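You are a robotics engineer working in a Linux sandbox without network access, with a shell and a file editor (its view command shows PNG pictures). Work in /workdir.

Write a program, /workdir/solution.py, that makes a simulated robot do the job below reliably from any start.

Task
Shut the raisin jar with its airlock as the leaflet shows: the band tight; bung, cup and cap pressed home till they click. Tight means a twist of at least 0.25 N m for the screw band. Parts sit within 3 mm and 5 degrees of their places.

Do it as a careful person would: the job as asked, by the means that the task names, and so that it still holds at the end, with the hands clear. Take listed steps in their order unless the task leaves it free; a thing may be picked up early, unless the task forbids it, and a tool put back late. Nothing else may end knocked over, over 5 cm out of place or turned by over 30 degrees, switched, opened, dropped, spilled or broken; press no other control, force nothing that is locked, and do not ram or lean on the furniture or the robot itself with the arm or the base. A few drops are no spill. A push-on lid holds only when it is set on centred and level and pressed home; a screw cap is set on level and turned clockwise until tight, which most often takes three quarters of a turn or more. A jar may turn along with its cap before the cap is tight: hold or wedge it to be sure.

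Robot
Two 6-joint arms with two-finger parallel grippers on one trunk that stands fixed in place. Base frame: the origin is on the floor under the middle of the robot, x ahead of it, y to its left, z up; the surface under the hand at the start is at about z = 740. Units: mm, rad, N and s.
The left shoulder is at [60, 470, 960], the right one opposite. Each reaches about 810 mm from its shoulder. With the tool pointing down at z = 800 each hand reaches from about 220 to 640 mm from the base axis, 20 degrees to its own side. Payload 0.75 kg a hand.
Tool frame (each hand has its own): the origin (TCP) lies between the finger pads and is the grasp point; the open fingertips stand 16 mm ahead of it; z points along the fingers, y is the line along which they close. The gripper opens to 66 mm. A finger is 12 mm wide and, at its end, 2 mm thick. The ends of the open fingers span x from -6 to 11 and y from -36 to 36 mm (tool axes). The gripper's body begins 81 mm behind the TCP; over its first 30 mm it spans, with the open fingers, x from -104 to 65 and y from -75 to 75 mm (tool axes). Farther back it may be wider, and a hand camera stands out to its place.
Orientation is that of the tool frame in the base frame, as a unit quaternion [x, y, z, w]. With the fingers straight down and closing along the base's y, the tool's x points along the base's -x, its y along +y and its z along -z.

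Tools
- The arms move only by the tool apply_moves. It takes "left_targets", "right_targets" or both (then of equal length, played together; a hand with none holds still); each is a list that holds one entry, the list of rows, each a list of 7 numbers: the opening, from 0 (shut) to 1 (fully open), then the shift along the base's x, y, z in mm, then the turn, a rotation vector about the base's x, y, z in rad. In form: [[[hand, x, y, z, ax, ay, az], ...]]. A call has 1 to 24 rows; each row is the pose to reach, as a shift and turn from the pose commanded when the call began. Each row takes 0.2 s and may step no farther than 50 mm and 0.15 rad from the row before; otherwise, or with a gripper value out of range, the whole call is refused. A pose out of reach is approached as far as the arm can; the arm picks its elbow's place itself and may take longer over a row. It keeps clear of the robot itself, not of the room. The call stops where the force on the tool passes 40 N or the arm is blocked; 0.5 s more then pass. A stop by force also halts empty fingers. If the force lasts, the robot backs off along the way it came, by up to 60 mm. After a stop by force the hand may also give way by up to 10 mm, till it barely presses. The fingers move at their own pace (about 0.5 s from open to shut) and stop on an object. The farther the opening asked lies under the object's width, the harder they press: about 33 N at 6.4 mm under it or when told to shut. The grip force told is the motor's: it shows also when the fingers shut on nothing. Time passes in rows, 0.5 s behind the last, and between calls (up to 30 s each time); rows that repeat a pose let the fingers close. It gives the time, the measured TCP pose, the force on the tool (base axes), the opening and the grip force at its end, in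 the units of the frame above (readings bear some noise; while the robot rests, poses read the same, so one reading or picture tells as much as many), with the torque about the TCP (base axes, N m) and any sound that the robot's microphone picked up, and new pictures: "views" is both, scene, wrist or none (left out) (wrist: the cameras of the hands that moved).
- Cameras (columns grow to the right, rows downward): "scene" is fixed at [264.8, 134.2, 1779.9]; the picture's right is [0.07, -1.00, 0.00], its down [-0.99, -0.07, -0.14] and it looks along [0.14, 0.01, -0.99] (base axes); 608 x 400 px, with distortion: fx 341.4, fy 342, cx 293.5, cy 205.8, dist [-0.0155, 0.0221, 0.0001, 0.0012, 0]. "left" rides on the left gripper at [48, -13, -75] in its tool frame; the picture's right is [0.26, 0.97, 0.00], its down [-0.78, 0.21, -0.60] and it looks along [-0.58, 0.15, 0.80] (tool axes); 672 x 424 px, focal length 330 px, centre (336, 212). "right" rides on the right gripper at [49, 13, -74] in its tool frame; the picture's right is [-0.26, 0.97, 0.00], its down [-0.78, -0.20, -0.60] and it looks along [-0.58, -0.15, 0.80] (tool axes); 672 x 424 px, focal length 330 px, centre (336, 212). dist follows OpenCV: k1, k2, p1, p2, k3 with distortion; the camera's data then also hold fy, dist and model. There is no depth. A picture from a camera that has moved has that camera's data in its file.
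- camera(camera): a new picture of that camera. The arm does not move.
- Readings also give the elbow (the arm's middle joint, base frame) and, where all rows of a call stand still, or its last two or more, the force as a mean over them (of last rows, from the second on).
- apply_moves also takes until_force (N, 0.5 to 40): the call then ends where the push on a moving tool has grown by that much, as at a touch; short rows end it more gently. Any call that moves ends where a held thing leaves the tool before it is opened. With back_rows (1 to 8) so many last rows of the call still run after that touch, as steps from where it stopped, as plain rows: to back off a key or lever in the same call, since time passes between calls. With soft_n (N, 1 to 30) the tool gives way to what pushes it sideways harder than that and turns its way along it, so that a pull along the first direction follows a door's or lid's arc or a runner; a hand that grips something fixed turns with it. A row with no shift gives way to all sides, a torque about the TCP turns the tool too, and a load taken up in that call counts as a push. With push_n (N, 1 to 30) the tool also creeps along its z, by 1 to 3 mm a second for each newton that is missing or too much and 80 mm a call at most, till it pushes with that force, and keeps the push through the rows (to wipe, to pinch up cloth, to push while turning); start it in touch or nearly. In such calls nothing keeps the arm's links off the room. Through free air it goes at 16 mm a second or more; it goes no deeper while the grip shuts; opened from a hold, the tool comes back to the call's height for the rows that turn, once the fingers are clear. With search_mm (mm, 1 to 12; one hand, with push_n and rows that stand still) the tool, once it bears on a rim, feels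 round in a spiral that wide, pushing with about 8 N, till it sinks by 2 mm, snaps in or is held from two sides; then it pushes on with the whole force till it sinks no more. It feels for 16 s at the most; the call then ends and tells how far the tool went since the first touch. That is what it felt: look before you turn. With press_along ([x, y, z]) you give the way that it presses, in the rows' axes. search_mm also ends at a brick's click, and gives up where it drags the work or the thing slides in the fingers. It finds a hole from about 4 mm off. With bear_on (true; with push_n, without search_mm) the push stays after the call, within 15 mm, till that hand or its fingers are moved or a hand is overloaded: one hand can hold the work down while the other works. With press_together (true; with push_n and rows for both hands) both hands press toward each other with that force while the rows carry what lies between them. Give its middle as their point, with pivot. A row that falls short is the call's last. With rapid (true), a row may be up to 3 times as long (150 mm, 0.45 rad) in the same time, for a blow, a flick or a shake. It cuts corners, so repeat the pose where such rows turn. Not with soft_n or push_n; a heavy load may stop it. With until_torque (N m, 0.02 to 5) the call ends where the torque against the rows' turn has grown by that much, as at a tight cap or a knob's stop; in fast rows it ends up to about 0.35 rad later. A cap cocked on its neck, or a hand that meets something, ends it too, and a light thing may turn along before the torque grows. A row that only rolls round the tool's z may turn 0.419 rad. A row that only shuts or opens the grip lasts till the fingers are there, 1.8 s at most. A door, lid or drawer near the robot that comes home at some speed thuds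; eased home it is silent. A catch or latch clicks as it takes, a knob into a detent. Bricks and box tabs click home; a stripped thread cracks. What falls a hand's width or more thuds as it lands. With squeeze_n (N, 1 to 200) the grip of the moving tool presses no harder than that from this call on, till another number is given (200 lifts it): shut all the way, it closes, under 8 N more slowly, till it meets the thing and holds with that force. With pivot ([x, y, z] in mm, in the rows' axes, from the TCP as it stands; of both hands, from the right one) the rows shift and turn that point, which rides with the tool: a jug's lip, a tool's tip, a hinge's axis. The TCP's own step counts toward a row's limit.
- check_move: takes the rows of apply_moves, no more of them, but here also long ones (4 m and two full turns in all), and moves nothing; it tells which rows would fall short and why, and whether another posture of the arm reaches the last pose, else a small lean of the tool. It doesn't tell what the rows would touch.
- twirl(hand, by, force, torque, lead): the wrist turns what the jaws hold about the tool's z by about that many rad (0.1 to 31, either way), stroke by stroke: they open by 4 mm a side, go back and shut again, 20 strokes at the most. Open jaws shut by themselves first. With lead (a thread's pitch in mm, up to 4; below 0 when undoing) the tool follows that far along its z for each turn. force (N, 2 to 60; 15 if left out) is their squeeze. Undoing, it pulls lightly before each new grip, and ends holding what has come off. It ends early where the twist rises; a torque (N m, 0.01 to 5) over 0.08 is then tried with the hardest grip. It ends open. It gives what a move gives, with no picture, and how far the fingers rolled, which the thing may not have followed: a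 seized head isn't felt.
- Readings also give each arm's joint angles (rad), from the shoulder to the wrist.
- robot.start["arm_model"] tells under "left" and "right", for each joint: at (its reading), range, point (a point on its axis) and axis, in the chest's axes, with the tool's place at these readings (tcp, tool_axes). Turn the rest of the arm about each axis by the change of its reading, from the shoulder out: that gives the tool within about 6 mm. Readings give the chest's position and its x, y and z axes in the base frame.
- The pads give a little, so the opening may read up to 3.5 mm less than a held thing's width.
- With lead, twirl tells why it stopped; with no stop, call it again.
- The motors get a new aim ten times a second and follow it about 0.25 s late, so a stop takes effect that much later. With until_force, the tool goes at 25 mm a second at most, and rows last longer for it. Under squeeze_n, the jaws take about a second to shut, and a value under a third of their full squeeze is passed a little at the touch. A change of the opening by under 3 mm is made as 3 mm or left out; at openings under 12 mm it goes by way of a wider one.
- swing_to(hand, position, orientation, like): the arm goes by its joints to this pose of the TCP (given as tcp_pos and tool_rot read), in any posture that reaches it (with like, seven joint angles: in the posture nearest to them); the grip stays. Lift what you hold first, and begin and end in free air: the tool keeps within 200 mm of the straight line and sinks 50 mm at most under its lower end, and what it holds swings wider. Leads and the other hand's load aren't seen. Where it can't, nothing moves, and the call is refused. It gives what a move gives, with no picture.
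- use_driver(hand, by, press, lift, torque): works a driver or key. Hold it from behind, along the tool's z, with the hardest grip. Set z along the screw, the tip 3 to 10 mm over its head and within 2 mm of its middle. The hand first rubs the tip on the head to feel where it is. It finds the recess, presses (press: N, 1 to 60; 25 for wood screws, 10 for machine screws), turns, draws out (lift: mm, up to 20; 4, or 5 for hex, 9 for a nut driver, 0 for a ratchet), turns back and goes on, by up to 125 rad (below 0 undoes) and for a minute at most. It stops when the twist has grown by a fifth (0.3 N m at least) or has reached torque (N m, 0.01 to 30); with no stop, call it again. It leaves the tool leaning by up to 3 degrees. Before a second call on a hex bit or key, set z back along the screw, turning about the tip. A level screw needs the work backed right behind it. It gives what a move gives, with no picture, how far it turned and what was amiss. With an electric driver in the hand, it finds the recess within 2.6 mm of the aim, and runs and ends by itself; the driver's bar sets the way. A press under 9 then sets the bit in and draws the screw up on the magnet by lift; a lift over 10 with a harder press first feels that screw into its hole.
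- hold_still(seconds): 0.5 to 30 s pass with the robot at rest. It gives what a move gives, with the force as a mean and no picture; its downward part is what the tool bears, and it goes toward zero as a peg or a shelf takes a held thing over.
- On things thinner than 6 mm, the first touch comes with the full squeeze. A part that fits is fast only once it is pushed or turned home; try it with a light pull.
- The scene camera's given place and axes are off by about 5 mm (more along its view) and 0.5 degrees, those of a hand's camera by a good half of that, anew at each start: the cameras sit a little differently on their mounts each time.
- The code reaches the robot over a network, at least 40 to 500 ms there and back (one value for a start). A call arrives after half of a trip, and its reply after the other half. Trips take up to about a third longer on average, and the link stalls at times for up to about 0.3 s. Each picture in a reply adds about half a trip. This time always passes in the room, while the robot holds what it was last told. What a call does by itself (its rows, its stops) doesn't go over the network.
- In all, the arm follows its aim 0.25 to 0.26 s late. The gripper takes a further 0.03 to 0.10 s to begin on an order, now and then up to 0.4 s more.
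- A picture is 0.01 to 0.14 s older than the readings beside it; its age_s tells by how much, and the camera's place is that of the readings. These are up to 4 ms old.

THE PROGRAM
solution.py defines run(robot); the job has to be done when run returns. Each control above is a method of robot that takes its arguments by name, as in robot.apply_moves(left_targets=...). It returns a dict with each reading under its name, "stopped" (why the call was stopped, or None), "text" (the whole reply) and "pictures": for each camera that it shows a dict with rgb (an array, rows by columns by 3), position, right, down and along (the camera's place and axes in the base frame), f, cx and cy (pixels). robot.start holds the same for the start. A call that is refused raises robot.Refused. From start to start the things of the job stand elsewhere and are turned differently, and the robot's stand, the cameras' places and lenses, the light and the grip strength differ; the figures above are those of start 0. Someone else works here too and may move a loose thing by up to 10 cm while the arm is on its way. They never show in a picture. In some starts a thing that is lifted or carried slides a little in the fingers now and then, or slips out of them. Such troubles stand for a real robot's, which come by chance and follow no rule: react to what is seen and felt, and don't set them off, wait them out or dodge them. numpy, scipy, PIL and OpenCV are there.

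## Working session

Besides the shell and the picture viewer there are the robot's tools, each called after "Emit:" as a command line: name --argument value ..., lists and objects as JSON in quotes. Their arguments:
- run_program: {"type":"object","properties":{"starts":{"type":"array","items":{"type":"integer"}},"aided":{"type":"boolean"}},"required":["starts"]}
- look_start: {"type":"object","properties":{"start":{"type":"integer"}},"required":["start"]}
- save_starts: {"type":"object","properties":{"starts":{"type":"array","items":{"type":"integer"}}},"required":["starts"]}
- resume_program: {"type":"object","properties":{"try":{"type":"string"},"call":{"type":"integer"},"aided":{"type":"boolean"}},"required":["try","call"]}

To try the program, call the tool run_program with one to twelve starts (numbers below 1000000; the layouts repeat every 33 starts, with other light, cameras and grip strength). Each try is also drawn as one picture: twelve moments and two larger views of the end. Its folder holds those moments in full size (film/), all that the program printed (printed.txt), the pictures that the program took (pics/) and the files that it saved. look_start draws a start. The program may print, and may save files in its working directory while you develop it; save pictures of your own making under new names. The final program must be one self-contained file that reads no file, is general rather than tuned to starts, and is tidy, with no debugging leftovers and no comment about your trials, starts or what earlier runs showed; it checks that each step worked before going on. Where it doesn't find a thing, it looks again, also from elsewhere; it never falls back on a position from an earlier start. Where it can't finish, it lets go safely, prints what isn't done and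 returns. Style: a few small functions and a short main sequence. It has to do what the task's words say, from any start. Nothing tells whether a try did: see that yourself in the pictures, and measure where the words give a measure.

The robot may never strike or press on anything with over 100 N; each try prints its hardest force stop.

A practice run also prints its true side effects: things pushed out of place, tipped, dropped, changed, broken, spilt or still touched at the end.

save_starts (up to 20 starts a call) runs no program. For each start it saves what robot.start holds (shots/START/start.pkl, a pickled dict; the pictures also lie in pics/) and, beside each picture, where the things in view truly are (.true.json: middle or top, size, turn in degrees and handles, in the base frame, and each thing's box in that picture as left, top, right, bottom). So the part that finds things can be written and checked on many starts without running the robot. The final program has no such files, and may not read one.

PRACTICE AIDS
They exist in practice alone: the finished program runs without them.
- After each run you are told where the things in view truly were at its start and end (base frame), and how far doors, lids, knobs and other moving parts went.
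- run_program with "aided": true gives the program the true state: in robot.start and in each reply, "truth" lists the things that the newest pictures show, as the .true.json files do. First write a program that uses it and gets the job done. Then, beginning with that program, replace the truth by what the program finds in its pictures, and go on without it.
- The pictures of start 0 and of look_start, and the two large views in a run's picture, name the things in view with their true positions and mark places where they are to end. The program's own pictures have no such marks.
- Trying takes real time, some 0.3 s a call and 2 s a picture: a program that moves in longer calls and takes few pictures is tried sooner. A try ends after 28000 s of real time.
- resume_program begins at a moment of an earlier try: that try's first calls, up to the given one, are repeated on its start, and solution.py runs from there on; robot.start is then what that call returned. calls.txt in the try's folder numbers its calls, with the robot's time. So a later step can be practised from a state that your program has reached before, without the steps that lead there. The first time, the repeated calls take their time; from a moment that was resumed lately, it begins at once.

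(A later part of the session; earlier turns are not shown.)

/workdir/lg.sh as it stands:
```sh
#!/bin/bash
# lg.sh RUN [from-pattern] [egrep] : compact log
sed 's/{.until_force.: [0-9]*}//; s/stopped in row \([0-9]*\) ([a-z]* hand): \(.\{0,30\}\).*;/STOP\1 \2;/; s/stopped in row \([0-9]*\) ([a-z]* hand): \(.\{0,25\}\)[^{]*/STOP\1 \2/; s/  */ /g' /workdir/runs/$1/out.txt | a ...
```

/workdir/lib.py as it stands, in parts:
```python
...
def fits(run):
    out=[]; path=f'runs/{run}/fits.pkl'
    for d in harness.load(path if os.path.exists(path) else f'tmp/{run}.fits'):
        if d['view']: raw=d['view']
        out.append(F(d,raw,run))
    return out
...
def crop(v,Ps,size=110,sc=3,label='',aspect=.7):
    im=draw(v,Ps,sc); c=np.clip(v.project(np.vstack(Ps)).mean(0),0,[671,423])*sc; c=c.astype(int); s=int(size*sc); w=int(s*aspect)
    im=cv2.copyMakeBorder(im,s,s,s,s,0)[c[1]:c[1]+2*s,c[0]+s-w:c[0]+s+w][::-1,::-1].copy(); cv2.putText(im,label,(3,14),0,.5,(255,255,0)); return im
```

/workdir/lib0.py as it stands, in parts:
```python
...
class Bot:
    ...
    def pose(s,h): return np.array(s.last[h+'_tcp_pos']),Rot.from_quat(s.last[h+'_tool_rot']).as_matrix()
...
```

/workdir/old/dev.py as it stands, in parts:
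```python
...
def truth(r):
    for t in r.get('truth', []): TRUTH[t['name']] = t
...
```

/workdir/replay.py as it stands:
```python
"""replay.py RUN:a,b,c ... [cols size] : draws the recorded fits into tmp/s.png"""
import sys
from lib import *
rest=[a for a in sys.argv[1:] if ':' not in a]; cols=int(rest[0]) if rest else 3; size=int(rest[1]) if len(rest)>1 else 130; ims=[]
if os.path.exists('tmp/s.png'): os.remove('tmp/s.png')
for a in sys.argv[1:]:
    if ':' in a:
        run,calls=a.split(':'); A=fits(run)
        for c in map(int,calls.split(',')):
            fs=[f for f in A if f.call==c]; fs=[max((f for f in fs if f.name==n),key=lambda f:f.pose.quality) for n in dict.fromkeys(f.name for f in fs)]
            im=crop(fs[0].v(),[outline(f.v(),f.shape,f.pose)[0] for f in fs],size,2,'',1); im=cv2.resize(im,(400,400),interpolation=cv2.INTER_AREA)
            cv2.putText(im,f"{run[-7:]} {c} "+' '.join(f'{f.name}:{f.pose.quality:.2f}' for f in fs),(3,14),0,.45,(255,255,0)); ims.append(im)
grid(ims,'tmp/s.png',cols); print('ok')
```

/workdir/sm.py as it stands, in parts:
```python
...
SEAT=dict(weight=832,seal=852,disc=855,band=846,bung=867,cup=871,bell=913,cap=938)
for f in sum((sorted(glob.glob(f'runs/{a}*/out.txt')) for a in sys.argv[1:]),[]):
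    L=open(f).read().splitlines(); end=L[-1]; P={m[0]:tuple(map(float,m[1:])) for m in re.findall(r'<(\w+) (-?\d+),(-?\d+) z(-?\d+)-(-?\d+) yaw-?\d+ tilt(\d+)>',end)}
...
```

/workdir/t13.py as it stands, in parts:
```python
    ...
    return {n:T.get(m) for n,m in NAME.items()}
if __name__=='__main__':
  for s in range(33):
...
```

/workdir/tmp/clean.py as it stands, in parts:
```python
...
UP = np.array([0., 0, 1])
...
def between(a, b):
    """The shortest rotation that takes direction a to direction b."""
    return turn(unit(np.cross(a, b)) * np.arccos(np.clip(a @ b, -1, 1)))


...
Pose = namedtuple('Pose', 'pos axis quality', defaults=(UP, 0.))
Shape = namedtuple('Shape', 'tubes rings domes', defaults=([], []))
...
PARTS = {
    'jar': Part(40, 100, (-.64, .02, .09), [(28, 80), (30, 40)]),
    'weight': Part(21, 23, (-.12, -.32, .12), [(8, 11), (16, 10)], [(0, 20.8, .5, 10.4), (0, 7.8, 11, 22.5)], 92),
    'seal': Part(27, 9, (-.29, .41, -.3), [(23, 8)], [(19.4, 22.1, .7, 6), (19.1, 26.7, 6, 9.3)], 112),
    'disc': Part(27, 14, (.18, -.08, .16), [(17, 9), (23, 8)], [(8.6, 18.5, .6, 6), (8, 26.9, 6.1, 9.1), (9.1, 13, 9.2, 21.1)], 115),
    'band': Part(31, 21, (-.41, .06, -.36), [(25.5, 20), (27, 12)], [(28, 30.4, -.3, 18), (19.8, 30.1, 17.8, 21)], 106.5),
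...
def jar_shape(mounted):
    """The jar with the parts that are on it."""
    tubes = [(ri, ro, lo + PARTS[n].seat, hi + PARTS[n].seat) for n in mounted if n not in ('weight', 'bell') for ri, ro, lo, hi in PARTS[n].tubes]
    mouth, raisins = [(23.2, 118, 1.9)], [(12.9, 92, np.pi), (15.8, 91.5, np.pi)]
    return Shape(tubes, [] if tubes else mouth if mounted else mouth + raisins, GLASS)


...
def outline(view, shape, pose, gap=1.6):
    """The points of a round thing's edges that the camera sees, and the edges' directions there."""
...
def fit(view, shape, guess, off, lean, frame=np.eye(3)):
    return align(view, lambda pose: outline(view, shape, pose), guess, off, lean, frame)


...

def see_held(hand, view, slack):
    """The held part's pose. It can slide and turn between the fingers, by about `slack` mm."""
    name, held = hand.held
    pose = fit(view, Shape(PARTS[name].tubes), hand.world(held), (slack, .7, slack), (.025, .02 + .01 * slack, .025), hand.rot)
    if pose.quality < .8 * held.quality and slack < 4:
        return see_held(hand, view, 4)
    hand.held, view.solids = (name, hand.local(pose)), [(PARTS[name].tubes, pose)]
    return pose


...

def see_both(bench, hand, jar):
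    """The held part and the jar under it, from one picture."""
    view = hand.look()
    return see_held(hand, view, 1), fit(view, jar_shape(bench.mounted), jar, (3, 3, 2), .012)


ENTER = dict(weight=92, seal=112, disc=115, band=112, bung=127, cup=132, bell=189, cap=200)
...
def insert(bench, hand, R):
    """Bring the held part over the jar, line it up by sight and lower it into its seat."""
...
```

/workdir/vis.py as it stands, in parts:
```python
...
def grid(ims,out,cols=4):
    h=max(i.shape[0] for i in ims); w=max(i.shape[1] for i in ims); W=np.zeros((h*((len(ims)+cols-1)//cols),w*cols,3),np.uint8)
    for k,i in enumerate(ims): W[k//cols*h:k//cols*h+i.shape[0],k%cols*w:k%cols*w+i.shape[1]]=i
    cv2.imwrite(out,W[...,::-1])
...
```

View /workdir/tmp/s.png

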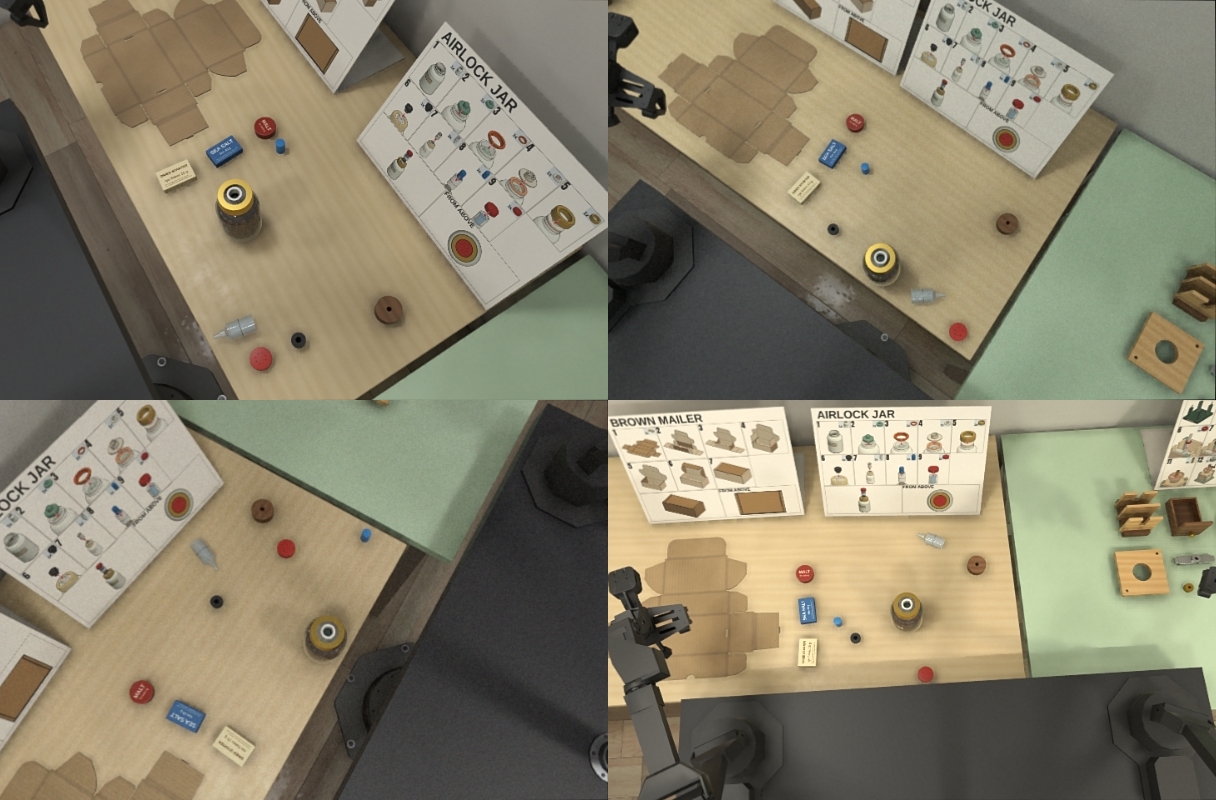

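```bash
cd /workdir && W=190 bash lg.sh 025_start37 "PICK disc" "fit|SETBACK|PICK|survey|SCREW|DOWN|TRUE|SHUT|BOTH|STOP|SET_|site" | head -64 | cut -c1-190
```

```text
[124] PICK disc 15 left q [-0.93, 0.74, 1.68, 0.24, 0.48, -0.61] tilt 16 yz 0 skew 0
[129] fit disc r15 [354.8 121.1 741.1] d [ 4.1 3.3 -0.2] ax [-2.9 -1.8] q0.54 <disc 353,129 z740-761 yaw27 tilt0>
[132] fit disc r4 [353.8 122.3 739.5] d [-1. 1.2 -1.5] ax [-2.7 -1.9] q0.48 <disc 353,129 z740-761 yaw27 tilt0>
[135] fit disc r4 [353.6 122.1 739.7] d [-0.2 -0.2 0.2] ax [-2.6 -1.9] q0.48 <disc 353,129 z740-761 yaw27 tilt0>
[137] fit disc r1.5 [352.4 121.2 739.7] d [-1.2 -0.9 -0. ] ax [-2.6 -1.7] q0.42 <disc 353,129 z740-761 yaw27 tilt0>
[142] fit disc r4.0 [401.6 121.1 888.4] d [ 0.8 -0.9 1. ] ax [-1.7 -2.6] q0.37 <disc 400,125 z888-912 yaw11 tilt2>
[142] fit jar r15 [449. 165.1 861.8] d [8.9 6. 2.7] ax [-2.2 -2.8] q0.44 <jar 442,171 z740-858 yaw-54 tilt0>
[144] fit disc r1.0 [447.9 164.9 871. ] d [-0.2 0. 0.1] ax [-2. -2.6] q0.32 <disc 447,168 z871-894 yaw11 tilt2>
[144] fit jar r3 [449.5 165.1 861.8] d [ 0.4 -0. 0. ] ax [-2.2 -2.8] q0.16 <jar 442,171 z740-858 yaw-54 tilt0>
[144] BOTH disc rel [ -1.1 0.2 137.8] true [ 5. -3. 143.] err [-6.8 -1.3 -5.2] tilt 0.3/2 q 0.32 0.16 z 898.7
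[146] fit disc r1.0 [448.7 164. 874.9] d [-0. -0.1 -0. ] ax [-2.1 -2.2] q0.34 <disc 448,168 z875-898 yaw11 tilt2>
[146] fit jar r3 [452.6 164.6 862.4] d [ 3.1 -0.5 0.6] ax [-2.2 -2.9] q0.14 <jar 442,171 z740-858 yaw-54 tilt0>
[146] BOTH disc rel [ -3.4 0.1 141.2] true [ 6. -3. 146.] err [-9.3 -3.4 -4.8] tilt 0.6/2 q 0.34 0.14 z 902.6
[148] fit disc r1.0 [452.4 163.3 873.8] d [ 0. -0.1 -0. ] ax [-2.3 -2.7] q0.34 <disc 451,167 z874-896 yaw11 tilt1>
[148] fit jar r3 [454.6 165. 862.8] d [2. 0.4 0.4] ax [-2.1 -2.8] q0.13 <jar 442,171 z740-858 yaw-54 tilt0>
[148] BOTH disc rel [ -1.8 -1.2 139.7] true [ 9. -4. 145.] err [-10.2 -4.4 -5.3] tilt 0.2/1 q 0.34 0.13 z 901.6
[151] fit disc r1.0 [454.6 164.5 873.9] d [ 0. -0. -0.1] ax [-2.3 -3. ] q0.34 <disc 453,168 z874-896 yaw11 tilt1>
[151] fit jar r3 [453.3 163.3 862.7] d [-1.3 -1.8 -0.1] ax [-2.1 -2.9] q0.13 <jar 442,171 z740-858 yaw-54 tilt0>
[151] BOTH disc rel [ 1.6 1.7 139.6] true [ 11. -3. 145.] err [-10.3 -2. -5.4] tilt 0.2/1 q 0.34 0.13 z 901.7
[153] fit disc r1.0 [454.2 165.2 860.3] d [-0. 0.1 0.1] ax [-2.4 -2.9] q0.38 <disc 453,169 z861-883 yaw11 tilt0>
[153] fit jar r3 [453.7 164.1 862.4] d [ 0.4 0.8 -0.3] ax [-2.2 -2.9] q0.16 <jar 442,171 z740-858 yaw-54 tilt0>
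[153] BOTH disc rel [ 0.4 0.9 126.4] true [ 11. -2. 132.] err [-10.2 -4.2 -5.6] tilt 0.2/0 q 0.38 0.16 z 888.1
[158] survey jar:0.79(16) band:0.66(12) bung:0.87(14) cup:0.53(23) bell:0.73(13) cap:0.82(13) block:0.55(14) <jar 442,171 z740-858 yaw-54 tilt0> <seal 442,172 z852-861 yaw-71 tilt0> <disc 45
[158] TRUE_UP disc
[163] fit disc r15 [456.5 169.9 860.4] d [3.8 9.8 1.9] ax [-2.9 -3.2] q0.26 <disc 450,170 z851-892 yaw14 tilt18>
[163] fit disc r12 [458.5 169.5 860.9] d [5.8 9.4 2.5] ax [-18.9 1.2] q0.58 <disc 450,170 z851-892 yaw14 tilt18>
[163] DOWN disc tilt 17.5 q0.58 z117.5 <disc 450,170 z851-892 yaw14 tilt18> <jar 442,171 z740-858 yaw-54 tilt0>
[165] fit disc r4 [456.5 168.4 860.1] d [-2. -1.1 -0.8] ax [-19.1 1.3] q0.55 <disc 450,170 z851-892 yaw14 tilt18>
[167] fit disc r1.5 [455.8 166.8 860.1] d [-0.8 -1.6 -0. ] ax [-19.3 1.1] q0.36 <disc 450,169 z852-893 yaw14 tilt18>
[177] fit disc r15 [455.3 190.5 852.8] d [ 2.5 30.4 -5.7] ax [-0.3 -2.9] q0.32 <disc 494,275 z740-761 yaw42 tilt0>
[177] DOWN disc tilt 1.6 q0.32 z109.3 <disc 494,275 z740-761 yaw42 tilt0> <jar 449,190 z740-858 yaw-80 tilt0>
[180] survey jar:0.66(10) band:0.69(12) bung:0.84(14) cup:0.53(23) bell:0.80(13) cap:0.83(13) block:0.54(14) <jar 449,190 z740-858 yaw-80 tilt0> <seal 448,190 z852-861 yaw-95 tilt0> <disc 49
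[180] PICK band 10 left q [-1.15, 1.37, 0.38, 0.0, 1.38, -0.1] tilt 0 yz 0 skew 0
[185] fit band r15 [311.9 -63.3 736.4] d [ 5.7 8.1 -7.1] ax [-3. -1.6] q0.38 <band 308,-60 z740-761 yaw-29 tilt0>
[187] fit band r4 [310.6 -62.8 735.5] d [-1.3 0.5 -0.9] ax [-3. -1.5] q0.34 <band 308,-60 z740-761 yaw-29 tilt0>
[190] fit band r4 [310.2 -63. 735.5] d [-0.3 -0.2 0. ] ax [-3.1 -1.4] q0.37 <band 308,-60 z740-761 yaw-29 tilt0>
[191] follow/shift t327.6 [307.2 -60. 767.5] aim [307.2 -60. 767.5] F [ 5.8 -14.7 -1.8] T [0.02, 0.04, 0.05] w66.0 q5 0.12 STOP5 the force on the tool changed ; the commanded pose now lies o
[192] follow/shift t328.8 [307.3 -60. 767.7] aim [307.3 -60. 767.7] F [ 6.4 -13.2 -1.9] T [0.03, 0.11, 0.02] w66.0 q5 0.12 STOP3 the force on the tool changed ; the commanded pose now lies o
[192] SETBACK the fingers met something by the band
[196] survey jar:0.66(10) band:0.70(12) bung:0.90(14) cup:0.54(23) bell:0.80(13) cap:0.82(13) block:0.54(14) <jar 449,190 z740-858 yaw-80 tilt0> <seal 448,190 z852-861 yaw-95 tilt0> <disc 49
[196] PICK band 10 left q [-1.15, 1.37, 0.38, -0.0, 1.38, 0.42] tilt 0 yz 0 skew 0
[201] fit band r15 [311.5 -63.6 735.8] d [ 5.4 7.8 -2.1] ax [-2.9 -1.1] q0.45 <band 308,-60 z740-761 yaw-29 tilt0>
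[204] fit band r4 [309.7 -63.4 735.5] d [-1.8 0.1 -0.3] ax [-3. -1.2] q0.40 <band 308,-60 z740-761 yaw-29 tilt0>
[207] fit band r4 [309.9 -63.5 735.5] d [ 0.2 -0. 0. ] ax [-3. -1.2] q0.41 <band 308,-60 z740-761 yaw-29 tilt0>
[208] follow/shift t359.7 [308.1 -62.7 757. ] aim [308.1 -62.7 757. ] F [ 0.9 -1.8 -0.7] T [-0.08, -0.05, -0.01] w66.0 q5 -0.40 STOP8 the force on the tool changed ; the commanded pose now l
[209] fit band r1.5 [308. -63.9 735.6] d [-1.9 -0.4 0.1] ax [-3.1 -1.1] q0.35 <band 308,-60 z740-761 yaw-29 tilt0>
[215] fit band r4.0 [421.6 131.6 901. ] d [0.4 0.2 0.6] ax [-2.5 -2.8] q0.30 <band 418,134 z903-925 yaw31 tilt1>
[215] fit jar r15 [460. 190.2 853.2] d [13.4 9.4 -1. ] ax [-4.1 -3.3] q0.30 <jar 449,190 z740-858 yaw-80 tilt0>
[217] fit band r1.0 [431.9 145.2 881.3] d [-0. 0.1 0.1] ax [-4.3 -3.6] q0.31 <band 428,148 z882-906 yaw31 tilt2>
[217] fit jar r4 [458.3 189.7 852.5] d [-1.7 -0.6 -0.7] ax [-4. -3.4] q0.31 <jar 449,190 z740-858 yaw-80 tilt0>
[221] fit band r1.0 [454.4 188.4 876. ] d [-0. 0. 0.] ax [-3.6 -3.6] q0.33 <band 451,190 z877-900 yaw31 tilt1>
[221] fit jar r3 [452.6 189.3 852.3] d [-5.7 -0.3 -0.1] ax [-4. -3.4] q0.33 <jar 449,190 z740-858 yaw-80 tilt0>
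[221] BOTH band rel [ 3.6 0.4 152. ] true [ 2. 0. 148.] err [1.1 1.2 4. ] tilt 0.5/1 q 0.33 0.33 z 897.0
[223] fit band r1.0 [451.2 187.4 879.9] d [ 0. 0. -0.] ax [-4.5 -3.2] q0.35 <band 448,189 z880-904 yaw31 tilt2>
[223] fit jar r3 [452.9 189.1 852.8] d [ 0.3 -0.3 0.5] ax [-4.1 -3.4] q0.33 <jar 449,190 z740-858 yaw-80 tilt0>
[223] BOTH band rel [ 0.1 -0. 155.7] true [ -1. -1. 152.] err [0.3 1.5 3.7] tilt 0.5/2 q 0.35 0.33 z 900.8
[224] follow/shift t383.4 [448.6 188.7 879.9] aim [448.6 188.7 879.9] F [-0.8 0.6 -1.1] T [-0.09, -0.01, 0.08] w60.0 q5 0.16 STOP9 the force on the tool changed ; the commanded pose now lies
[225] follow/shift t384.5 [448.2 189. 880. ] aim [448.2 189. 880. ] F [-0.5 -1. 0.5] T [-0.09, -0.1, -0.04] w60.0 q5 0.16 STOP2 the force on the tool changed ; the commanded pose now lies on
[226] fit band r1.0 [450.8 189.4 859. ] d [-0.1 0. -0.3] ax [-2.3 -4.5] q0.28 <band 448,191 z860-883 yaw31 tilt2>
[226] fit jar r3 [452.5 184.8 852.7] d [-0.4 -4.3 -0.1] ax [-3.9 -3.4] q0.23 <jar 449,190 z740-858 yaw-80 tilt0>
[226] BOTH band rel [ -1. 4.8 134.6] true [ -1. 1. 132.] err [-2.2 3.1 2.6] tilt 1.9/2 q 0.28 0.23 z 880.2
[232] fit band r1.0 [452.1 181.1 879.1] d [-0.1 0.2 0.1] ax [-3.5 -3.7] q0.34 <band 449,183 z880-903 yaw31 tilt1>
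[232] fit jar r3 [453. 189.1 853.4] d [0.5 4.3 0.7] ax [-3.8 -3.3] q0.27 <jar 449,190 z740-858 yaw-80 tilt0>
[232] BOTH band rel [ 0.9 -6.6 154.6] true [ 0. -7. 151.] err [0.5 0.9 3.6] tilt 0.5/1 q 0.34 0.27 z 900.2
```

```bash
cd /workdir && python replay.py 025_start37:142,144,151,177 025_start41:248 025_start48:29 3 110; for r in 41 48; do echo == $r; W=150 bash lg.sh 025_start$r "PICK seal" "BOTH seal|SETBACK|held" | awk 'NR<=30' | cut -c1-130; done
```

```text
== 41
[129] held [ -1.4 -23. 16.7] [ 0.4 -0. -57.3] 7.6
[135] BOTH seal rel [ -0.2 1.9 129.7] true [ 2. 1. 126.] err [-2.1 -1.1 3.7] tilt 0.0/1 q 0.36 0.29 z 876.6
[139] BOTH seal rel [ -0. 0.1 130.9] true [ 2. -1. 127.] err [-2.1 -0.9 3.9] tilt 0.2/2 q 0.34 0.32 z 878.0
[142] BOTH seal rel [ 3.1 2.1 126.7] true [ 3. -1. 123.] err [-2.3 2. 3.7] tilt 0.4/1 q 0.33 0.35 z 873.2
[146] BOTH seal rel [ -0.7 -0.4 130.9] true [ -1. -3. 127.] err [-1.9 1.9 3.9] tilt 0.5/1 q 0.35 0.34 z 877.5
[149] BOTH seal rel [ -0.5 -0.4 127. ] true [ -1. -3. 123.] err [-1.7 2. 4. ] tilt 0.6/1 q 0.38 0.37 z 873.8
[153] BOTH seal rel [ -0.3 -1.5 131.3] true [ -1. -4. 127.] err [-1.5 2.1 4.3] tilt 0.3/1 q 0.36 0.40 z 877.9
[157] BOTH seal rel [ 0.6 -1.2 132.6] true [ 0. -4. 128.] err [-1.8 2.2 4.6] tilt 0.6/1 q 0.35 0.37 z 879.1
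[160] BOTH seal rel [ -1.1 2.4 127.1] true [ -1. -1. 123.] err [-2.7 2. 4.1] tilt 0.1/1 q 0.41 0.36 z 873.8
[166] BOTH seal rel [ -1.1 -0.2 131.2] true [ -1. -3. 127.] err [-2.2 1.7 4.2] tilt 0.5/1 q 0.34 0.35 z 877.6
[170] BOTH seal rel [ 0.6 1.8 131.1] true [ 0. -1. 126.] err [-1.9 2.2 5.1] tilt 0.2/2 q 0.36 0.36 z 877.4
[172] BOTH seal rel [ 0.6 1.4 130.7] true [ 0. -2. 126.] err [-2.3 2.6 4.7] tilt 0.4/2 q 0.38 0.34 z 876.7
[175] BOTH seal rel [ -1.3 4.9 127.8] true [ -1. 1. 123.] err [-3.2 2.3 4.8] tilt 1.2/2 q 0.50 0.35 z 873.9
[179] BOTH seal rel [ -1.1 -1.1 129.3] true [ -1. -4. 124.] err [-2.3 1.7 5.3] tilt 0.2/1 q 0.41 0.37 z 875.1
[182] BOTH seal rel [ -0.9 -0.8 128.2] true [ -1. -4. 123.] err [-2.4 2.1 5.2] tilt 0.4/1 q 0.44 0.37 z 873.9
[187] BOTH seal rel [ 1.1 -0.2 130.1] true [ 1. -3. 125.] err [-2.2 1.9 5.1] tilt 0.1/1 q 0.43 0.34 z 876.1
[190] BOTH seal rel [ 0.6 2.6 128.1] true [ 0. 0. 123.] err [-1.6 2.1 5.1] tilt 0.8/2 q 0.47 0.41 z 874.1
[196] BOTH seal rel [ -0.6 0.3 131.6] true [ -1. -3. 126.] err [-2.3 2.4 5.6] tilt 0.2/1 q 0.45 0.40 z 877.1
[199] BOTH seal rel [ -0.6 0.9 128.1] true [ -1. -2. 123.] err [-2.1 2.1 5.1] tilt 0.4/1 q 0.43 0.34 z 873.8
[205] BOTH seal rel [ -2. -0.5 130. ] true [ -3. -3. 125.] err [-1.3 2.3 5. ] tilt 0.1/1 q 0.44 0.39 z 875.6
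[207] BOTH seal rel [ -1.6 -0.3 130.5] true [ -2. -3. 125.] err [-1.8 2. 5.5] tilt 0.1/1 q 0.43 0.41 z 876.1
[209] BOTH seal rel [ -1.6 -0.9 130. ] true [ -2. -4. 125.] err [-2.1 2.3 5. ] tilt 0.2/1 q 0.41 0.41 z 875.7
[212] BOTH seal rel [ -0.7 -1.4 128.3] true [ -1. -4. 123.] err [-1.8 1.9 5.3] tilt 0.2/1 q 0.43 0.36 z 874.0
[217] BOTH seal rel [ 0.1 0.6 130.4] true [ 0. -3. 125.] err [-2.7 2.3 5.4] tilt 0.1/1 q 0.44 0.37 z 876.2
[221] BOTH seal rel [ 1.8 1. 131.2] true [ 1. -2. 126.] err [-1.9 2.5 5.2] tilt 0.6/3 q 0.41 0.36 z 877.1
[224] BOTH seal rel [ 0.3 3.5 127.7] true [ 0. 0. 123.] err [-2.6 2.4 4.7] tilt 1.3/3 q 0.46 0.36 z 873.9
[229] BOTH seal rel [ -2.2 0.6 129. ] true [ -3. -3. 124.] err [-2.3 2.9 5. ] tilt 0.4/2 q 0.46 0.32 z 875.0
[232] BOTH seal rel [ -2.5 1.5 128. ] true [ -3. -2. 123.] err [-2.4 2.6 5. ] tilt 0.5/2 q 0.48 0.36 z 874.2
[236] BOTH seal rel [ 0.4 -1.9 131.3] true [ 0. -5. 126.] err [-2.2 2.2 5.3] tilt 0.1/1 q 0.46 0.39 z 876.8
[239] BOTH seal rel [ 1. -1.4 128.3] true [ 0. -4. 123.] err [-1.4 2.5 5.3] tilt 0.2/1 q 0.46 0.36 z 873.9
== 48
[156] held [ 1.6 23. 18.3] [ 0.9 0. -57.3] 7.3
[163] BOTH seal rel [ -3.8 -2.2 131. ] true [ -6. -1. 127.] err [ 1.2 -2.2 4. ] tilt 0.3/1 q 0.44 0.24 z 880.6
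[166] BOTH seal rel [ -3.5 -0.4 130. ] true [ -2. 2. 126.] err [-2.5 -1.2 4. ] tilt 0.1/2 q 0.48 0.30 z 879.2
[170] BOTH seal rel [ -1.5 -0.5 131.4] true [ 0. 2. 127.] err [-2.6 -1.3 4.4] tilt 0.2/2 q 0.49 0.37 z 880.2
[173] BOTH seal rel [ -0.9 0.3 130.8] true [ 1. 3. 126.] err [-3.1 -1.2 4.8] tilt 0.3/1 q 0.42 0.46 z 879.4
[176] BOTH seal rel [ 1.1 1.3 128.4] true [ 2. 4. 123.] err [-2.2 -1.7 5.4] tilt 1.4/0 q 0.46 0.45 z 875.6
[182] BOTH seal rel [ -0.6 -0.4 129.9] true [ 1. 3. 124.] err [-3.2 -2. 5.9] tilt 0.3/2 q 0.50 0.43 z 877.1
[185] BOTH seal rel [ 1.1 1. 128.7] true [ 2. 4. 123.] err [-2.4 -2. 5.7] tilt 0.9/1 q 0.47 0.49 z 875.8
[189] BOTH seal rel [ 0.2 -0.8 131.5] true [ 2. 2. 126.] err [-3.1 -1.3 5.5] tilt 0.3/2 q 0.51 0.42 z 878.3
[192] BOTH seal rel [ 2.2 0.6 128.7] true [ 3. 4. 123.] err [-2.5 -2.4 5.7] tilt 1.0/1 q 0.48 0.42 z 875.8
[198] BOTH seal rel [ 0.7 1.2 130.6] true [ 2. 4. 125.] err [-2.7 -1.6 5.6] tilt 0.2/2 q 0.49 0.45 z 877.5
[201] BOTH seal rel [ 1.6 2.1 128.7] true [ 3. 5. 123.] err [-2.8 -1.6 5.7] tilt 0.5/1 q 0.47 0.43 z 875.8
[205] BOTH seal rel [ -1.5 0.4 130.6] true [ 0. 3. 125.] err [-2.7 -1.3 5.6] tilt 0.2/2 q 0.50 0.39 z 877.5
[208] BOTH seal rel [ -1.3 0.9 128.8] true [ 0. 4. 123.] err [-2.8 -1.9 5.8] tilt 0.7/2 q 0.50 0.42 z 875.5
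[213] BOTH seal rel [ 1.1 -0.9 129.2] true [ 3. 2. 124.] err [-3.1 -1.4 5.2] tilt 0.3/2 q 0.52 0.40 z 876.1
[216] BOTH seal rel [ 3. 0.2 128.5] true [ 5. 3. 123.] err [-3.2 -1.3 5.5] tilt 1.0/1 q 0.48 0.42 z 875.5
[222] BOTH seal rel [ -2.5 1.2 129. ] true [ -1. 4. 124.] err [-2.8 -1.5 5. ] tilt 0.4/3 q 0.52 0.35 z 875.7
[226] BOTH seal rel [ -0. 2.2 130.8] true [ 2. 5. 125.] err [-3.2 -1.2 5.8] tilt 0.1/2 q 0.51 0.40 z 877.7
[228] BOTH seal rel [ -0.9 2. 130.4] true [ 1. 5. 125.] err [-3.2 -1.4 5.4] tilt 0.1/3 q 0.51 0.36 z 877.2
[230] BOTH seal rel [ -0.4 1. 130.1] true [ 1. 4. 125.] err [-2.8 -1.7 5.1] tilt 0.3/3 q 0.53 0.38 z 877.0
[233] BOTH seal rel [ 1.2 2.4 128.8] true [ 3. 5. 123.] err [-2.9 -1.2 5.8] tilt 0.6/2 q 0.51 0.42 z 875.8
[237] BOTH seal rel [ -0.5 -1. 131.2] true [ 1. 2. 126.] err [-2.9 -1.6 5.2] tilt 0.2/3 q 0.55 0.40 z 878.0
[240] BOTH seal rel [ -1. -0.1 128.7] true [ 1. 3. 123.] err [-3.3 -1.5 5.7] tilt 0.5/2 q 0.52 0.39 z 875.4
[245] BOTH seal rel [ 1.1 1.2 130.8] true [ 3. 4. 126.] err [-3.1 -1.3 4.8] tilt 0.3/2 q 0.51 0.42 z 877.3
[248] BOTH seal rel [ 1.5 1.2 128.9] true [ 3. 4. 124.] err [-2.8 -1.5 4.9] tilt 0.7/2 q 0.53 0.39 z 875.5
[254] BOTH seal rel [ -1.2 1.7 130. ] true [ 0. 4. 125.] err [-2.3 -1.3 5. ] tilt 0.2/3 q 0.58 0.33 z 877.0
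[258] BOTH seal rel [ -1.7 1. 130.4] true [ 0. 4. 125.] err [-3.1 -1.6 5.4] tilt 0.2/3 q 0.54 0.34 z 877.2
[261] BOTH seal rel [ -1.2 1.7 128.8] true [ 0. 4. 124.] err [-2.2 -1.2 4.8] tilt 0.4/2 q 0.57 0.37 z 875.4
[266] BOTH seal rel [ 1. -1.3 130.9] true [ 3. 2. 125.] err [-3.5 -1.7 5.9] tilt 0.3/2 q 0.60 0.37 z 877.2
[269] BOTH seal rel [ 1.8 -0.9 128.7] true [ 4. 2. 123.] err [-3.4 -1.2 5.7] tilt 0.8/2 q 0.53 0.35 z 875.2Traceback (most recent call last):
  File "/workdir/replay.py", line 11, in <module>
    im=crop(fs[0].v(),[outline(f.v(),f.shape,f.pose)[0] for f in fs],size,2,'',1); im=cv2.resize(im,(400,400),interpolation=cv2.INTER_AREA)
            ~~^^^
IndexError: list index out of range
```

```bash
cd /workdir && W=190 bash lg.sh 025_start41 "PICK seal" "fit" | sed -n 1,16p | cut -c1-150; python replay.py 025_start37:142,144,151 025_start41:133,135,153 3 110
```

```text
[124] fit seal r15 [394.4 223.3 739.9] d [2.7 1.3 4.3] ax [ 1.4 -0.2] q0.54 <seal 395,220 z740-749 yaw35 tilt0>
[126] fit seal r4 [395.3 223.4 739.5] d [ 0.9 0.1 -0.4] ax [ 1.5 -0.2] q0.54 <seal 395,220 z740-749 yaw35 tilt0>
[128] fit seal r1.5 [395.7 223.6 739.4] d [ 0.3 0.2 -0.1] ax [ 1.5 -0.1] q0.52 <seal 395,220 z740-749 yaw35 tilt0>
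[133] fit seal r4.0 [285. 30.3 883.8] d [-2.5 2.8 -0.8] ax [ 1. -0.6] q0.37 <seal 284,26 z885-896 yaw23 tilt1>
[133] fit jar r15 [344.9 84.6 852.3] d [ 3.9 3.6 -4.8] ax [ 1.4 -0.9] q0.38 <jar 342,80 z740-858 yaw-92 tilt0>
[135] fit seal r1.0 [344.3 85. 859.2] d [ 0.1 0.2 -0. ] ax [ 1.4 -0.9] q0.36 <seal 344,81 z860-871 yaw23 tilt1>
[135] fit jar r3 [344.3 83.2 852.1] d [-0.7 -1.4 -0.2] ax [ 1.5 -0.9] q0.29 <jar 342,80 z740-858 yaw-92 tilt0>
[139] fit seal r1.0 [344.7 83.1 860.7] d [ 0.1 -0. 0.1] ax [ 1.2 -0.8] q0.34 <seal 344,79 z861-873 yaw22 tilt2>
[139] fit jar r3 [344.5 83.1 852.4] d [ 0.2 -0.1 0.3] ax [ 1.5 -0.8] q0.32 <jar 342,80 z740-858 yaw-92 tilt0>
[142] fit seal r1.0 [345.3 82.8 856. ] d [-0.2 -0. 0.1] ax [ 1.1 -0.6] q0.33 <seal 345,79 z857-868 yaw22 tilt1>
[142] fit jar r3 [342.1 80.7 852. ] d [-2.5 -2.4 -0.4] ax [ 1.5 -0.8] q0.35 <jar 342,80 z740-858 yaw-92 tilt0>
[146] fit seal r1.0 [341.8 80.5 860.4] d [ 0.1 -0. 0. ] ax [ 1.3 -0.3] q0.35 <seal 341,77 z862-872 yaw22 tilt1>
[146] fit jar r3 [342.3 81. 852.1] d [0.2 0.3 0.1] ax [ 1.5 -0.8] q0.34 <jar 342,80 z740-858 yaw-92 tilt0>
[149] fit seal r1.0 [341.9 80.3 856.8] d [ 0. -0. 0.] ax [ 1.4 -0.1] q0.38 <seal 341,77 z858-868 yaw22 tilt1>
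[149] fit jar r3 [342.3 80.8 852.4] d [-0. -0.2 0.3] ax [ 1.5 -0.7] q0.37 <jar 342,80 z740-858 yaw-92 tilt0>
[153] fit seal r1.0 [342. 79.4 860.8] d [ 0. -0. 0.] ax [ 1.3 -0.4] q0.36 <seal 341,76 z862-872 yaw23 tilt1>
ok
```

View /workdir/tmp/s.png

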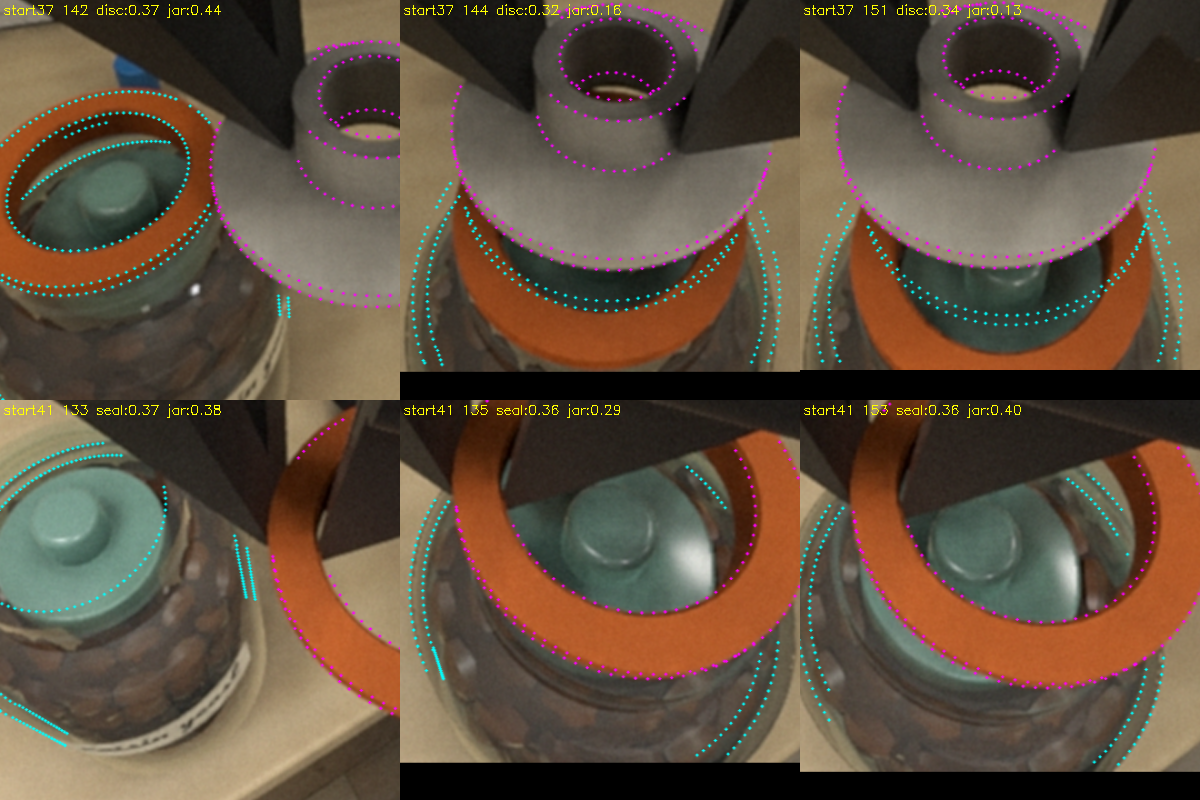

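```bash
cd /workdir && cat > be.py <<'E'
"""be.py RUNPREFIX.. : error of part-vs-jar sightings, per part and try"""
import sys,glob,re,numpy as np
np.set_printoptions(precision=1,suppress=True,linewidth=200)
D={}
for f in sum((sorted(glob.glob(f'runs/{a}*/out.txt')) for a in sys.argv[1:]),[]):
    E={}
    for m in re.finditer(r'BOTH (\w+) .* err \[([^\]]*)\].* q ([\d.]+) ([\d.]+)',open(f).read()):
        E.setdefault(m[1],[]).append([*map(float,m[2].split()),float(m[3]),float(m[4])])
    for n,e in E.items(): D.setdefault(n,[]).append((f[5:-8].replace('start',''),len(e),np.nanmedian(e[:4],0)))
for n,L in D.items():
    A=np.array([l[2] for l in L]); lat=np.hypot(A[:,0],A[:,1])
    print(n,len(L),'mean',np.nanmean(A[:,:3],0),'lat',np.nanpercentile(lat,[50,90,100]),'z',np.nanpercentile(A[:,2],[0,10,50,90,100]),'q',np.percentile(A[:,3],[0,50]).round(2).tolist(),np.percentile(A[:,4],[0,50]).round(2).tolist(),'looks',np.percentile([l[1] for l in L],[50,90,100]),'worst',[L[i][0] for i in np.argsort(-lat)[:2]])
E
python be.py 021 022 023 024 025; ls runs | grep -E "^02[0-4]" | tr '\n' ' '
```

```text
weight 25 mean [-0.7 -0.1  1.2] lat [1.  2.1 2.5] z [-2.3 -0.9  0.8  3.2  7.3] q [0.33, 0.41] [0.22, 0.34] looks [3.  4.6 5. ] worst ['024_130', '021_3']
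seal 24 mean [ 0.1 -0.4  1.2] lat [1.2 5.4 6.1] z [-8.1 -2.3  0.7  5.8  7.8] q [0.24, 0.41] [0.18, 0.36] looks [ 5. 33. 55.] worst ['025_37', '021_5']
disc 21 mean [-0.3 -0.2 -0. ] lat [ 0.8  1.6 10.1] z [-5.2 -1.  -0.2  1.6  4.4] q [0.34, 0.42] [0.14, 0.39] looks [ 3.  5. 16.] worst ['025_37', '025_64']
band 21 mean [-0.3  0.2  0.2] lat [1.4 2.1 4. ] z [-4.4 -2.8  0.3  2.   3.7] q [0.3, 0.4] [0.16, 0.35] looks [ 4. 15. 18.] worst ['023_6', '024_130']
bung 19 mean [ 0.5 -0.3 -1.3] lat [1.  1.6 2.5] z [-5.6 -3.1 -1.2  0.7  1.1] q [0.17, 0.38] [0.23, 0.28] looks [ 3.   5.4 17. ] worst ['024_130', '023_6']
cup 6 mean [-0.8 -0.4  0.5] lat [1.5 3.8 5.3] z [-2.6 -1.3  0.9  1.9  2.4] q [0.2, 0.36] [0.36, 0.4] looks [6.5 8.5 9. ] worst ['025_48', '023_5']
bell 5 mean [ 0.8 -0.2 -1.3] lat [1.6 2.4 2.7] z [-4.5 -3.6 -1.4  0.9  0.9] q [0.27, 0.6] [0.25, 0.34] looks [3.  3.6 4. ] worst ['025_35', '025_48']
cap 5 mean [ 0.4 -0.3 -0.3] lat [1.  1.5 1.6] z [-2.6 -2.1  0.6  1.1  1.2] q [0.64, 0.69] [0.32, 0.37] looks [3.  5.2 6. ] worst ['025_35', '025_46']
020_start3 021_start0 021_start3 021_start5 021_start6 022_start0 023_start0 023_start3 023_start5 023_start6 024_start0 024_start101 024_start130 024_start3 024_start5 024_start6 
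```

```bash
cd /workdir && cat > ev.py <<'E'
"""ev.py PART RUNPREFIX.. : re-track the jar over the recorded insert episodes"""
import sys,glob
from lib import *
from multiprocessing import Pool
def episodes(run,part):
    A=fits(run); out=[]; held=None
    for f in A:
        if f.who=='see_held': held=f
        elif f.who in('beside','see_both') and held and held.name==part:
            if f.who=='beside' and np.max(f.args[0])>=15: out.append([])
            if out and not(out[-1] and out[-1][-1][1].call==f.call): out[-1].append((held,f))
    return out
def err(h,f,jar):
    d=between(jar.axis,UP)@(h.pose.pos+PARTS[h.name].tubes[-1][3]/2*h.pose.axis-jar.pos)
    return d-(np.array(h.truth['centre'])-f.truth['centre']+[0,0,59])
def old(ep,mounted): return [f.pose for h,f in ep]
exec(open('tmp/var.py').read())
def one(a):
    run,part=a; mounted=list(ENTER)[:list(ENTER).index(part)]; res=[]
    for ep in episodes(run,part):
        ep=ep[:6]; k=[i for i,(h,f) in enumerate(ep) if f.who=='see_both' and f.truth and h.truth]
        if k:
            r=[]
            for V in VARS:
                J=V(ep,mounted); e=np.array([err(*ep[i],J[i]) for i in k]); r.append([np.hypot(*e[:,:2].T).mean(),e[:,2].mean(),np.mean([J[i].quality for i in k]),J[0].quality])
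            res.append((run,r))
    return res
if __name__=='__main__':
    runs=[f[5:-9] for a in sys.argv[2:] for f in sorted(glob.glob(f'runs/{a}*/fits.pkl'))]
    for part in sys.argv[1].split(','):
        with Pool(2) as p: R=sum(p.map(one,[(r,part) for r in runs],1),[])
        A=np.array([r for _,r in R])
        for j,V in enumerate(VARS):
            print(part,len(A),V.__name__,'lat',np.percentile(A[:,j,0],[50,90,100]),'z',np.percentile(A[:,j,1],[0,10,50,90,100]),'q',np.percentile(A[:,j,2],[0,50]).round(2).tolist(),'q0',np.percentile(A[:,j,3],[0,50]).round(2).tolist(),[R[i][0] for i in np.argsort(-A[:,j,0])[:2]],flush=True)
E
cat > tmp/var.py <<'E'
def track(ep,shape,k=.08):
    jar=ep[0][1].guess; out=[]; eye=None
    for h,f in ep:
        v=f.v()
        if eye is None: off,lean=(15,15,6),.04
        else:
            m=np.linalg.norm(v.eye-eye); off,lean=(2.5+k*m,2.5+k*m,2+k*m/4),(.012 if f.who=='see_both' else .025)
        jar=fit(v,shape,jar,off,lean); eye=v.eye; out.append(jar)
    return out
def wide(ep,mounted): return track(ep,jar_shape(mounted))
def weight(ep,mounted):
    s=jar_shape(mounted)
    if mounted==['weight']: s=s._replace(tubes=[(ri,ro,lo+92,hi+92) for ri,ro,lo,hi in PARTS['weight'].tubes])
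    return track(ep,s)
VARS=[old,wide,weight]
E
time python ev.py seal 021 022 023 024 025
```

```text
seal 18 old lat [2.3 4.2 6. ] z [-8.1 -2.1  1.   6.   7.7] q [0.21, 0.34] q0 [0.29, 0.38] ['025_start37', '024_start130']
seal 18 wide lat [1.8 5.1 8.1] z [-5.2 -2.   1.4  6.  10.6] q [0.22, 0.36] q0 [0.29, 0.38] ['025_start37', '025_start64']
seal 18 weight lat [2.2 7.6 8.4] z [-6.2 -5.8  1.   4.4  6.9] q [0.16, 0.29] q0 [0.24, 0.31] ['025_start37', '024_start5']
real	0m19.737s
user	0m36.731s
sys	0m2.021s
```

```bash
cd /workdir && cat > tmp/v2.py <<'E'
import sys; sys.path.insert(0,'/workdir')
from ev import *
ims=[]
for run in ['025_start37','024_start5','025_start41','025_start64','024_start130','025_start48']:
    ep=episodes(run,'seal')[0]; h,f=ep[0]; v=f.v(); J=weight(ep[:3],['weight'])
    s=jar_shape(['weight']); s=s._replace(tubes=[(ri,ro,lo+92,hi+92) for ri,ro,lo,hi in PARTS['weight'].tubes])
    w=fit(v,Shape(PARTS['weight'].tubes),Pose(f.guess.pos+92*f.guess.axis,f.guess.axis),(15,15,6),.04)
    print(run,[err(*ep[i],J[i]) for i in range(3)],[err(*ep[i],ep[i][1].pose) for i in range(3)],round(w.quality,2),err(*ep[0],Pose(w.pos-92*w.axis,w.axis)))
    im=crop(v,[outline(v,s,J[0])[0]],110,2,'',1); im=cv2.resize(im,(400,400),interpolation=cv2.INTER_AREA); cv2.putText(im,f'{run} {J[0].quality:.2f}',(3,14),0,.45,(255,255,0)); ims.append(im)
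grid(ims,'tmp/s.png',3)
E
python tmp/v2.py | sed 's/array//g; s/  */ /g'
```

```text
025_start37 [([-9.1, 1.2, -3.3]), ([-7.5, 4.2, -5.2]), ([-6.3, 4.5, -5.4])] [([-5.9, 2.4, -1.6]), ([-5.3, 2.3, -8.2]), ([-4.5, 3. , -8.2])] 0.31 [-5.2 2.4 -4.6]Traceback (most recent call last):
  File "/workdir/tmp/v2.py", line 8, in <module>
    print(run,[err(*ep[i],J[i]) for i in range(3)],[err(*ep[i],ep[i][1].pose) for i in range(3)],round(w.quality,2),err(*ep[0],Pose(w.pos-92*w.axis,w.axis)))
                    ~~^^^
IndexError: list index out of range
```

View /workdir/tmp/s.png

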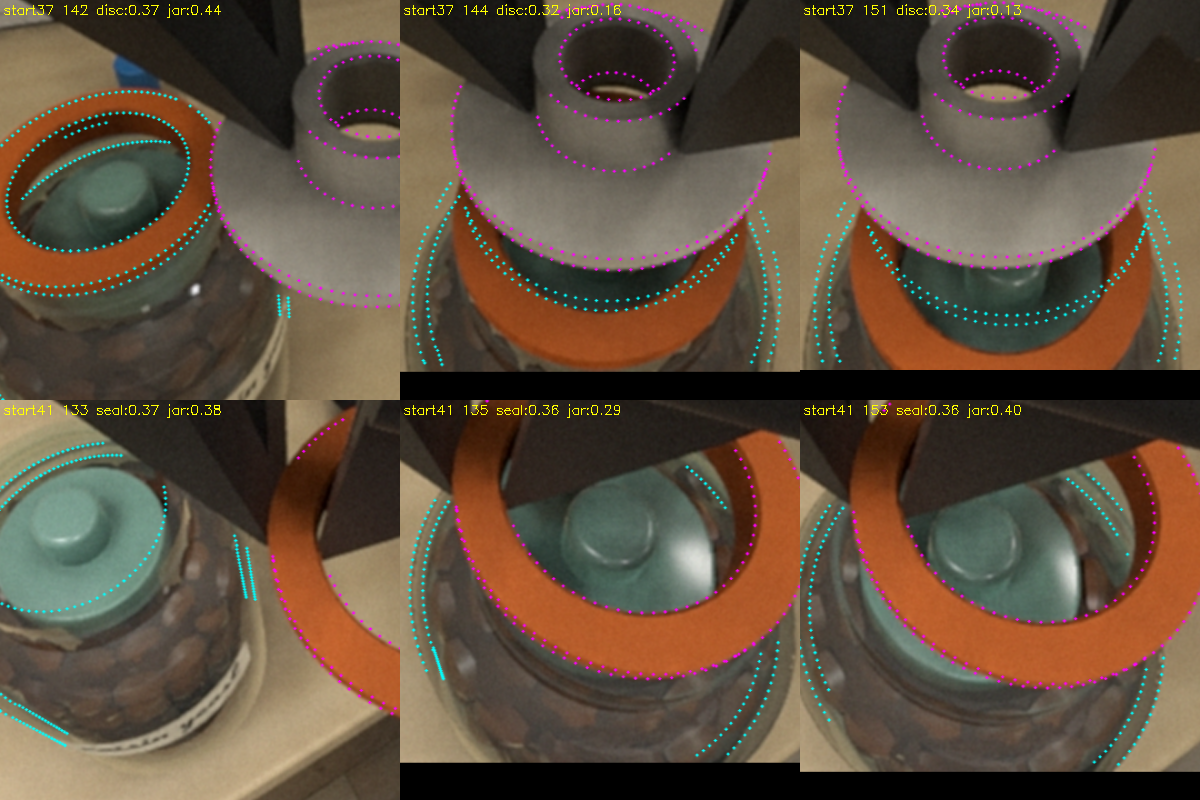

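```bash
cd /workdir && sed -i "s/ep=episodes(run,'seal')\[0\]/ep=max(episodes(run,'seal'),key=len)/; s/for i in range(3)/for i in range(len(J))/g" tmp/v2.py && python tmp/v2.py | sed 's/array//g; s/  */ /g'
```

```text
025_start37 [([-9.1, 1.2, -3.3]), ([-7.5, 4.2, -5.2]), ([-6.3, 4.5, -5.4])] [([-5.9, 2.4, -1.6]), ([-5.3, 2.3, -8.2]), ([-4.5, 3. , -8.2])] 0.31 [-5.2 2.4 -4.6]
024_start5 [([-3.5, 5.9, -3.3]), ([-5.6, 4. , -7.1]), ([-5.5, 3.3, -5.9])] [([-4. , 3.5, -2.1]), ([-4. , -0.5, -5.2]), ([-0.1, -0.5, -3.2])] 0.35 [-3.2 6. -2.7]
025_start41 [([-4.8, -0.6, 2.1]), ([-1.5, 3.5, 4. ]), ([-0.7, 3. , 4.7])] [([-2.7, 0.2, 3.5]), ([-2.2, 0.9, 3.7]), ([-2. , 1.1, 3.9])] 0.47 [-1.3 -0.1 -2. ]
025_start64 [([-0.5, -4.3, -1.9]), ([-0.2, -4.5, -1.1]), ([ 1.3, -2.8, 8.3])] [([ 4. , -4.2, -1.4]), ([ 1.4, -4.1, 0.4]), ([ 3.7, -0.7, 7.6])] 0.39 [ 3.8 -3. -2.9]
024_start130 [([ 5.2, -5.9, -3.3]), ([ 3.3, -5. , -0.9]), ([-4.9, -2.2, 3.7])] [([ 6.1, -2.9, 0.1]), ([ 4.6, -3.2, 0.6]), ([ 4.3, -3.6, 6.4])] 0.34 [ 8.4 -4. -2. ]
025_start48 [([ 4.2, 0.4, -3.1]), ([-1.6, -2.7, 1.8]), ([-2.1, -2.8, 1.4])] [([3.6, 2.9, 0.4]), ([ 2.2, -1.2, 4. ]), ([-1.5, -2.4, 4. ])] 0.49 [ 4.4 0.7 -3. ]
```

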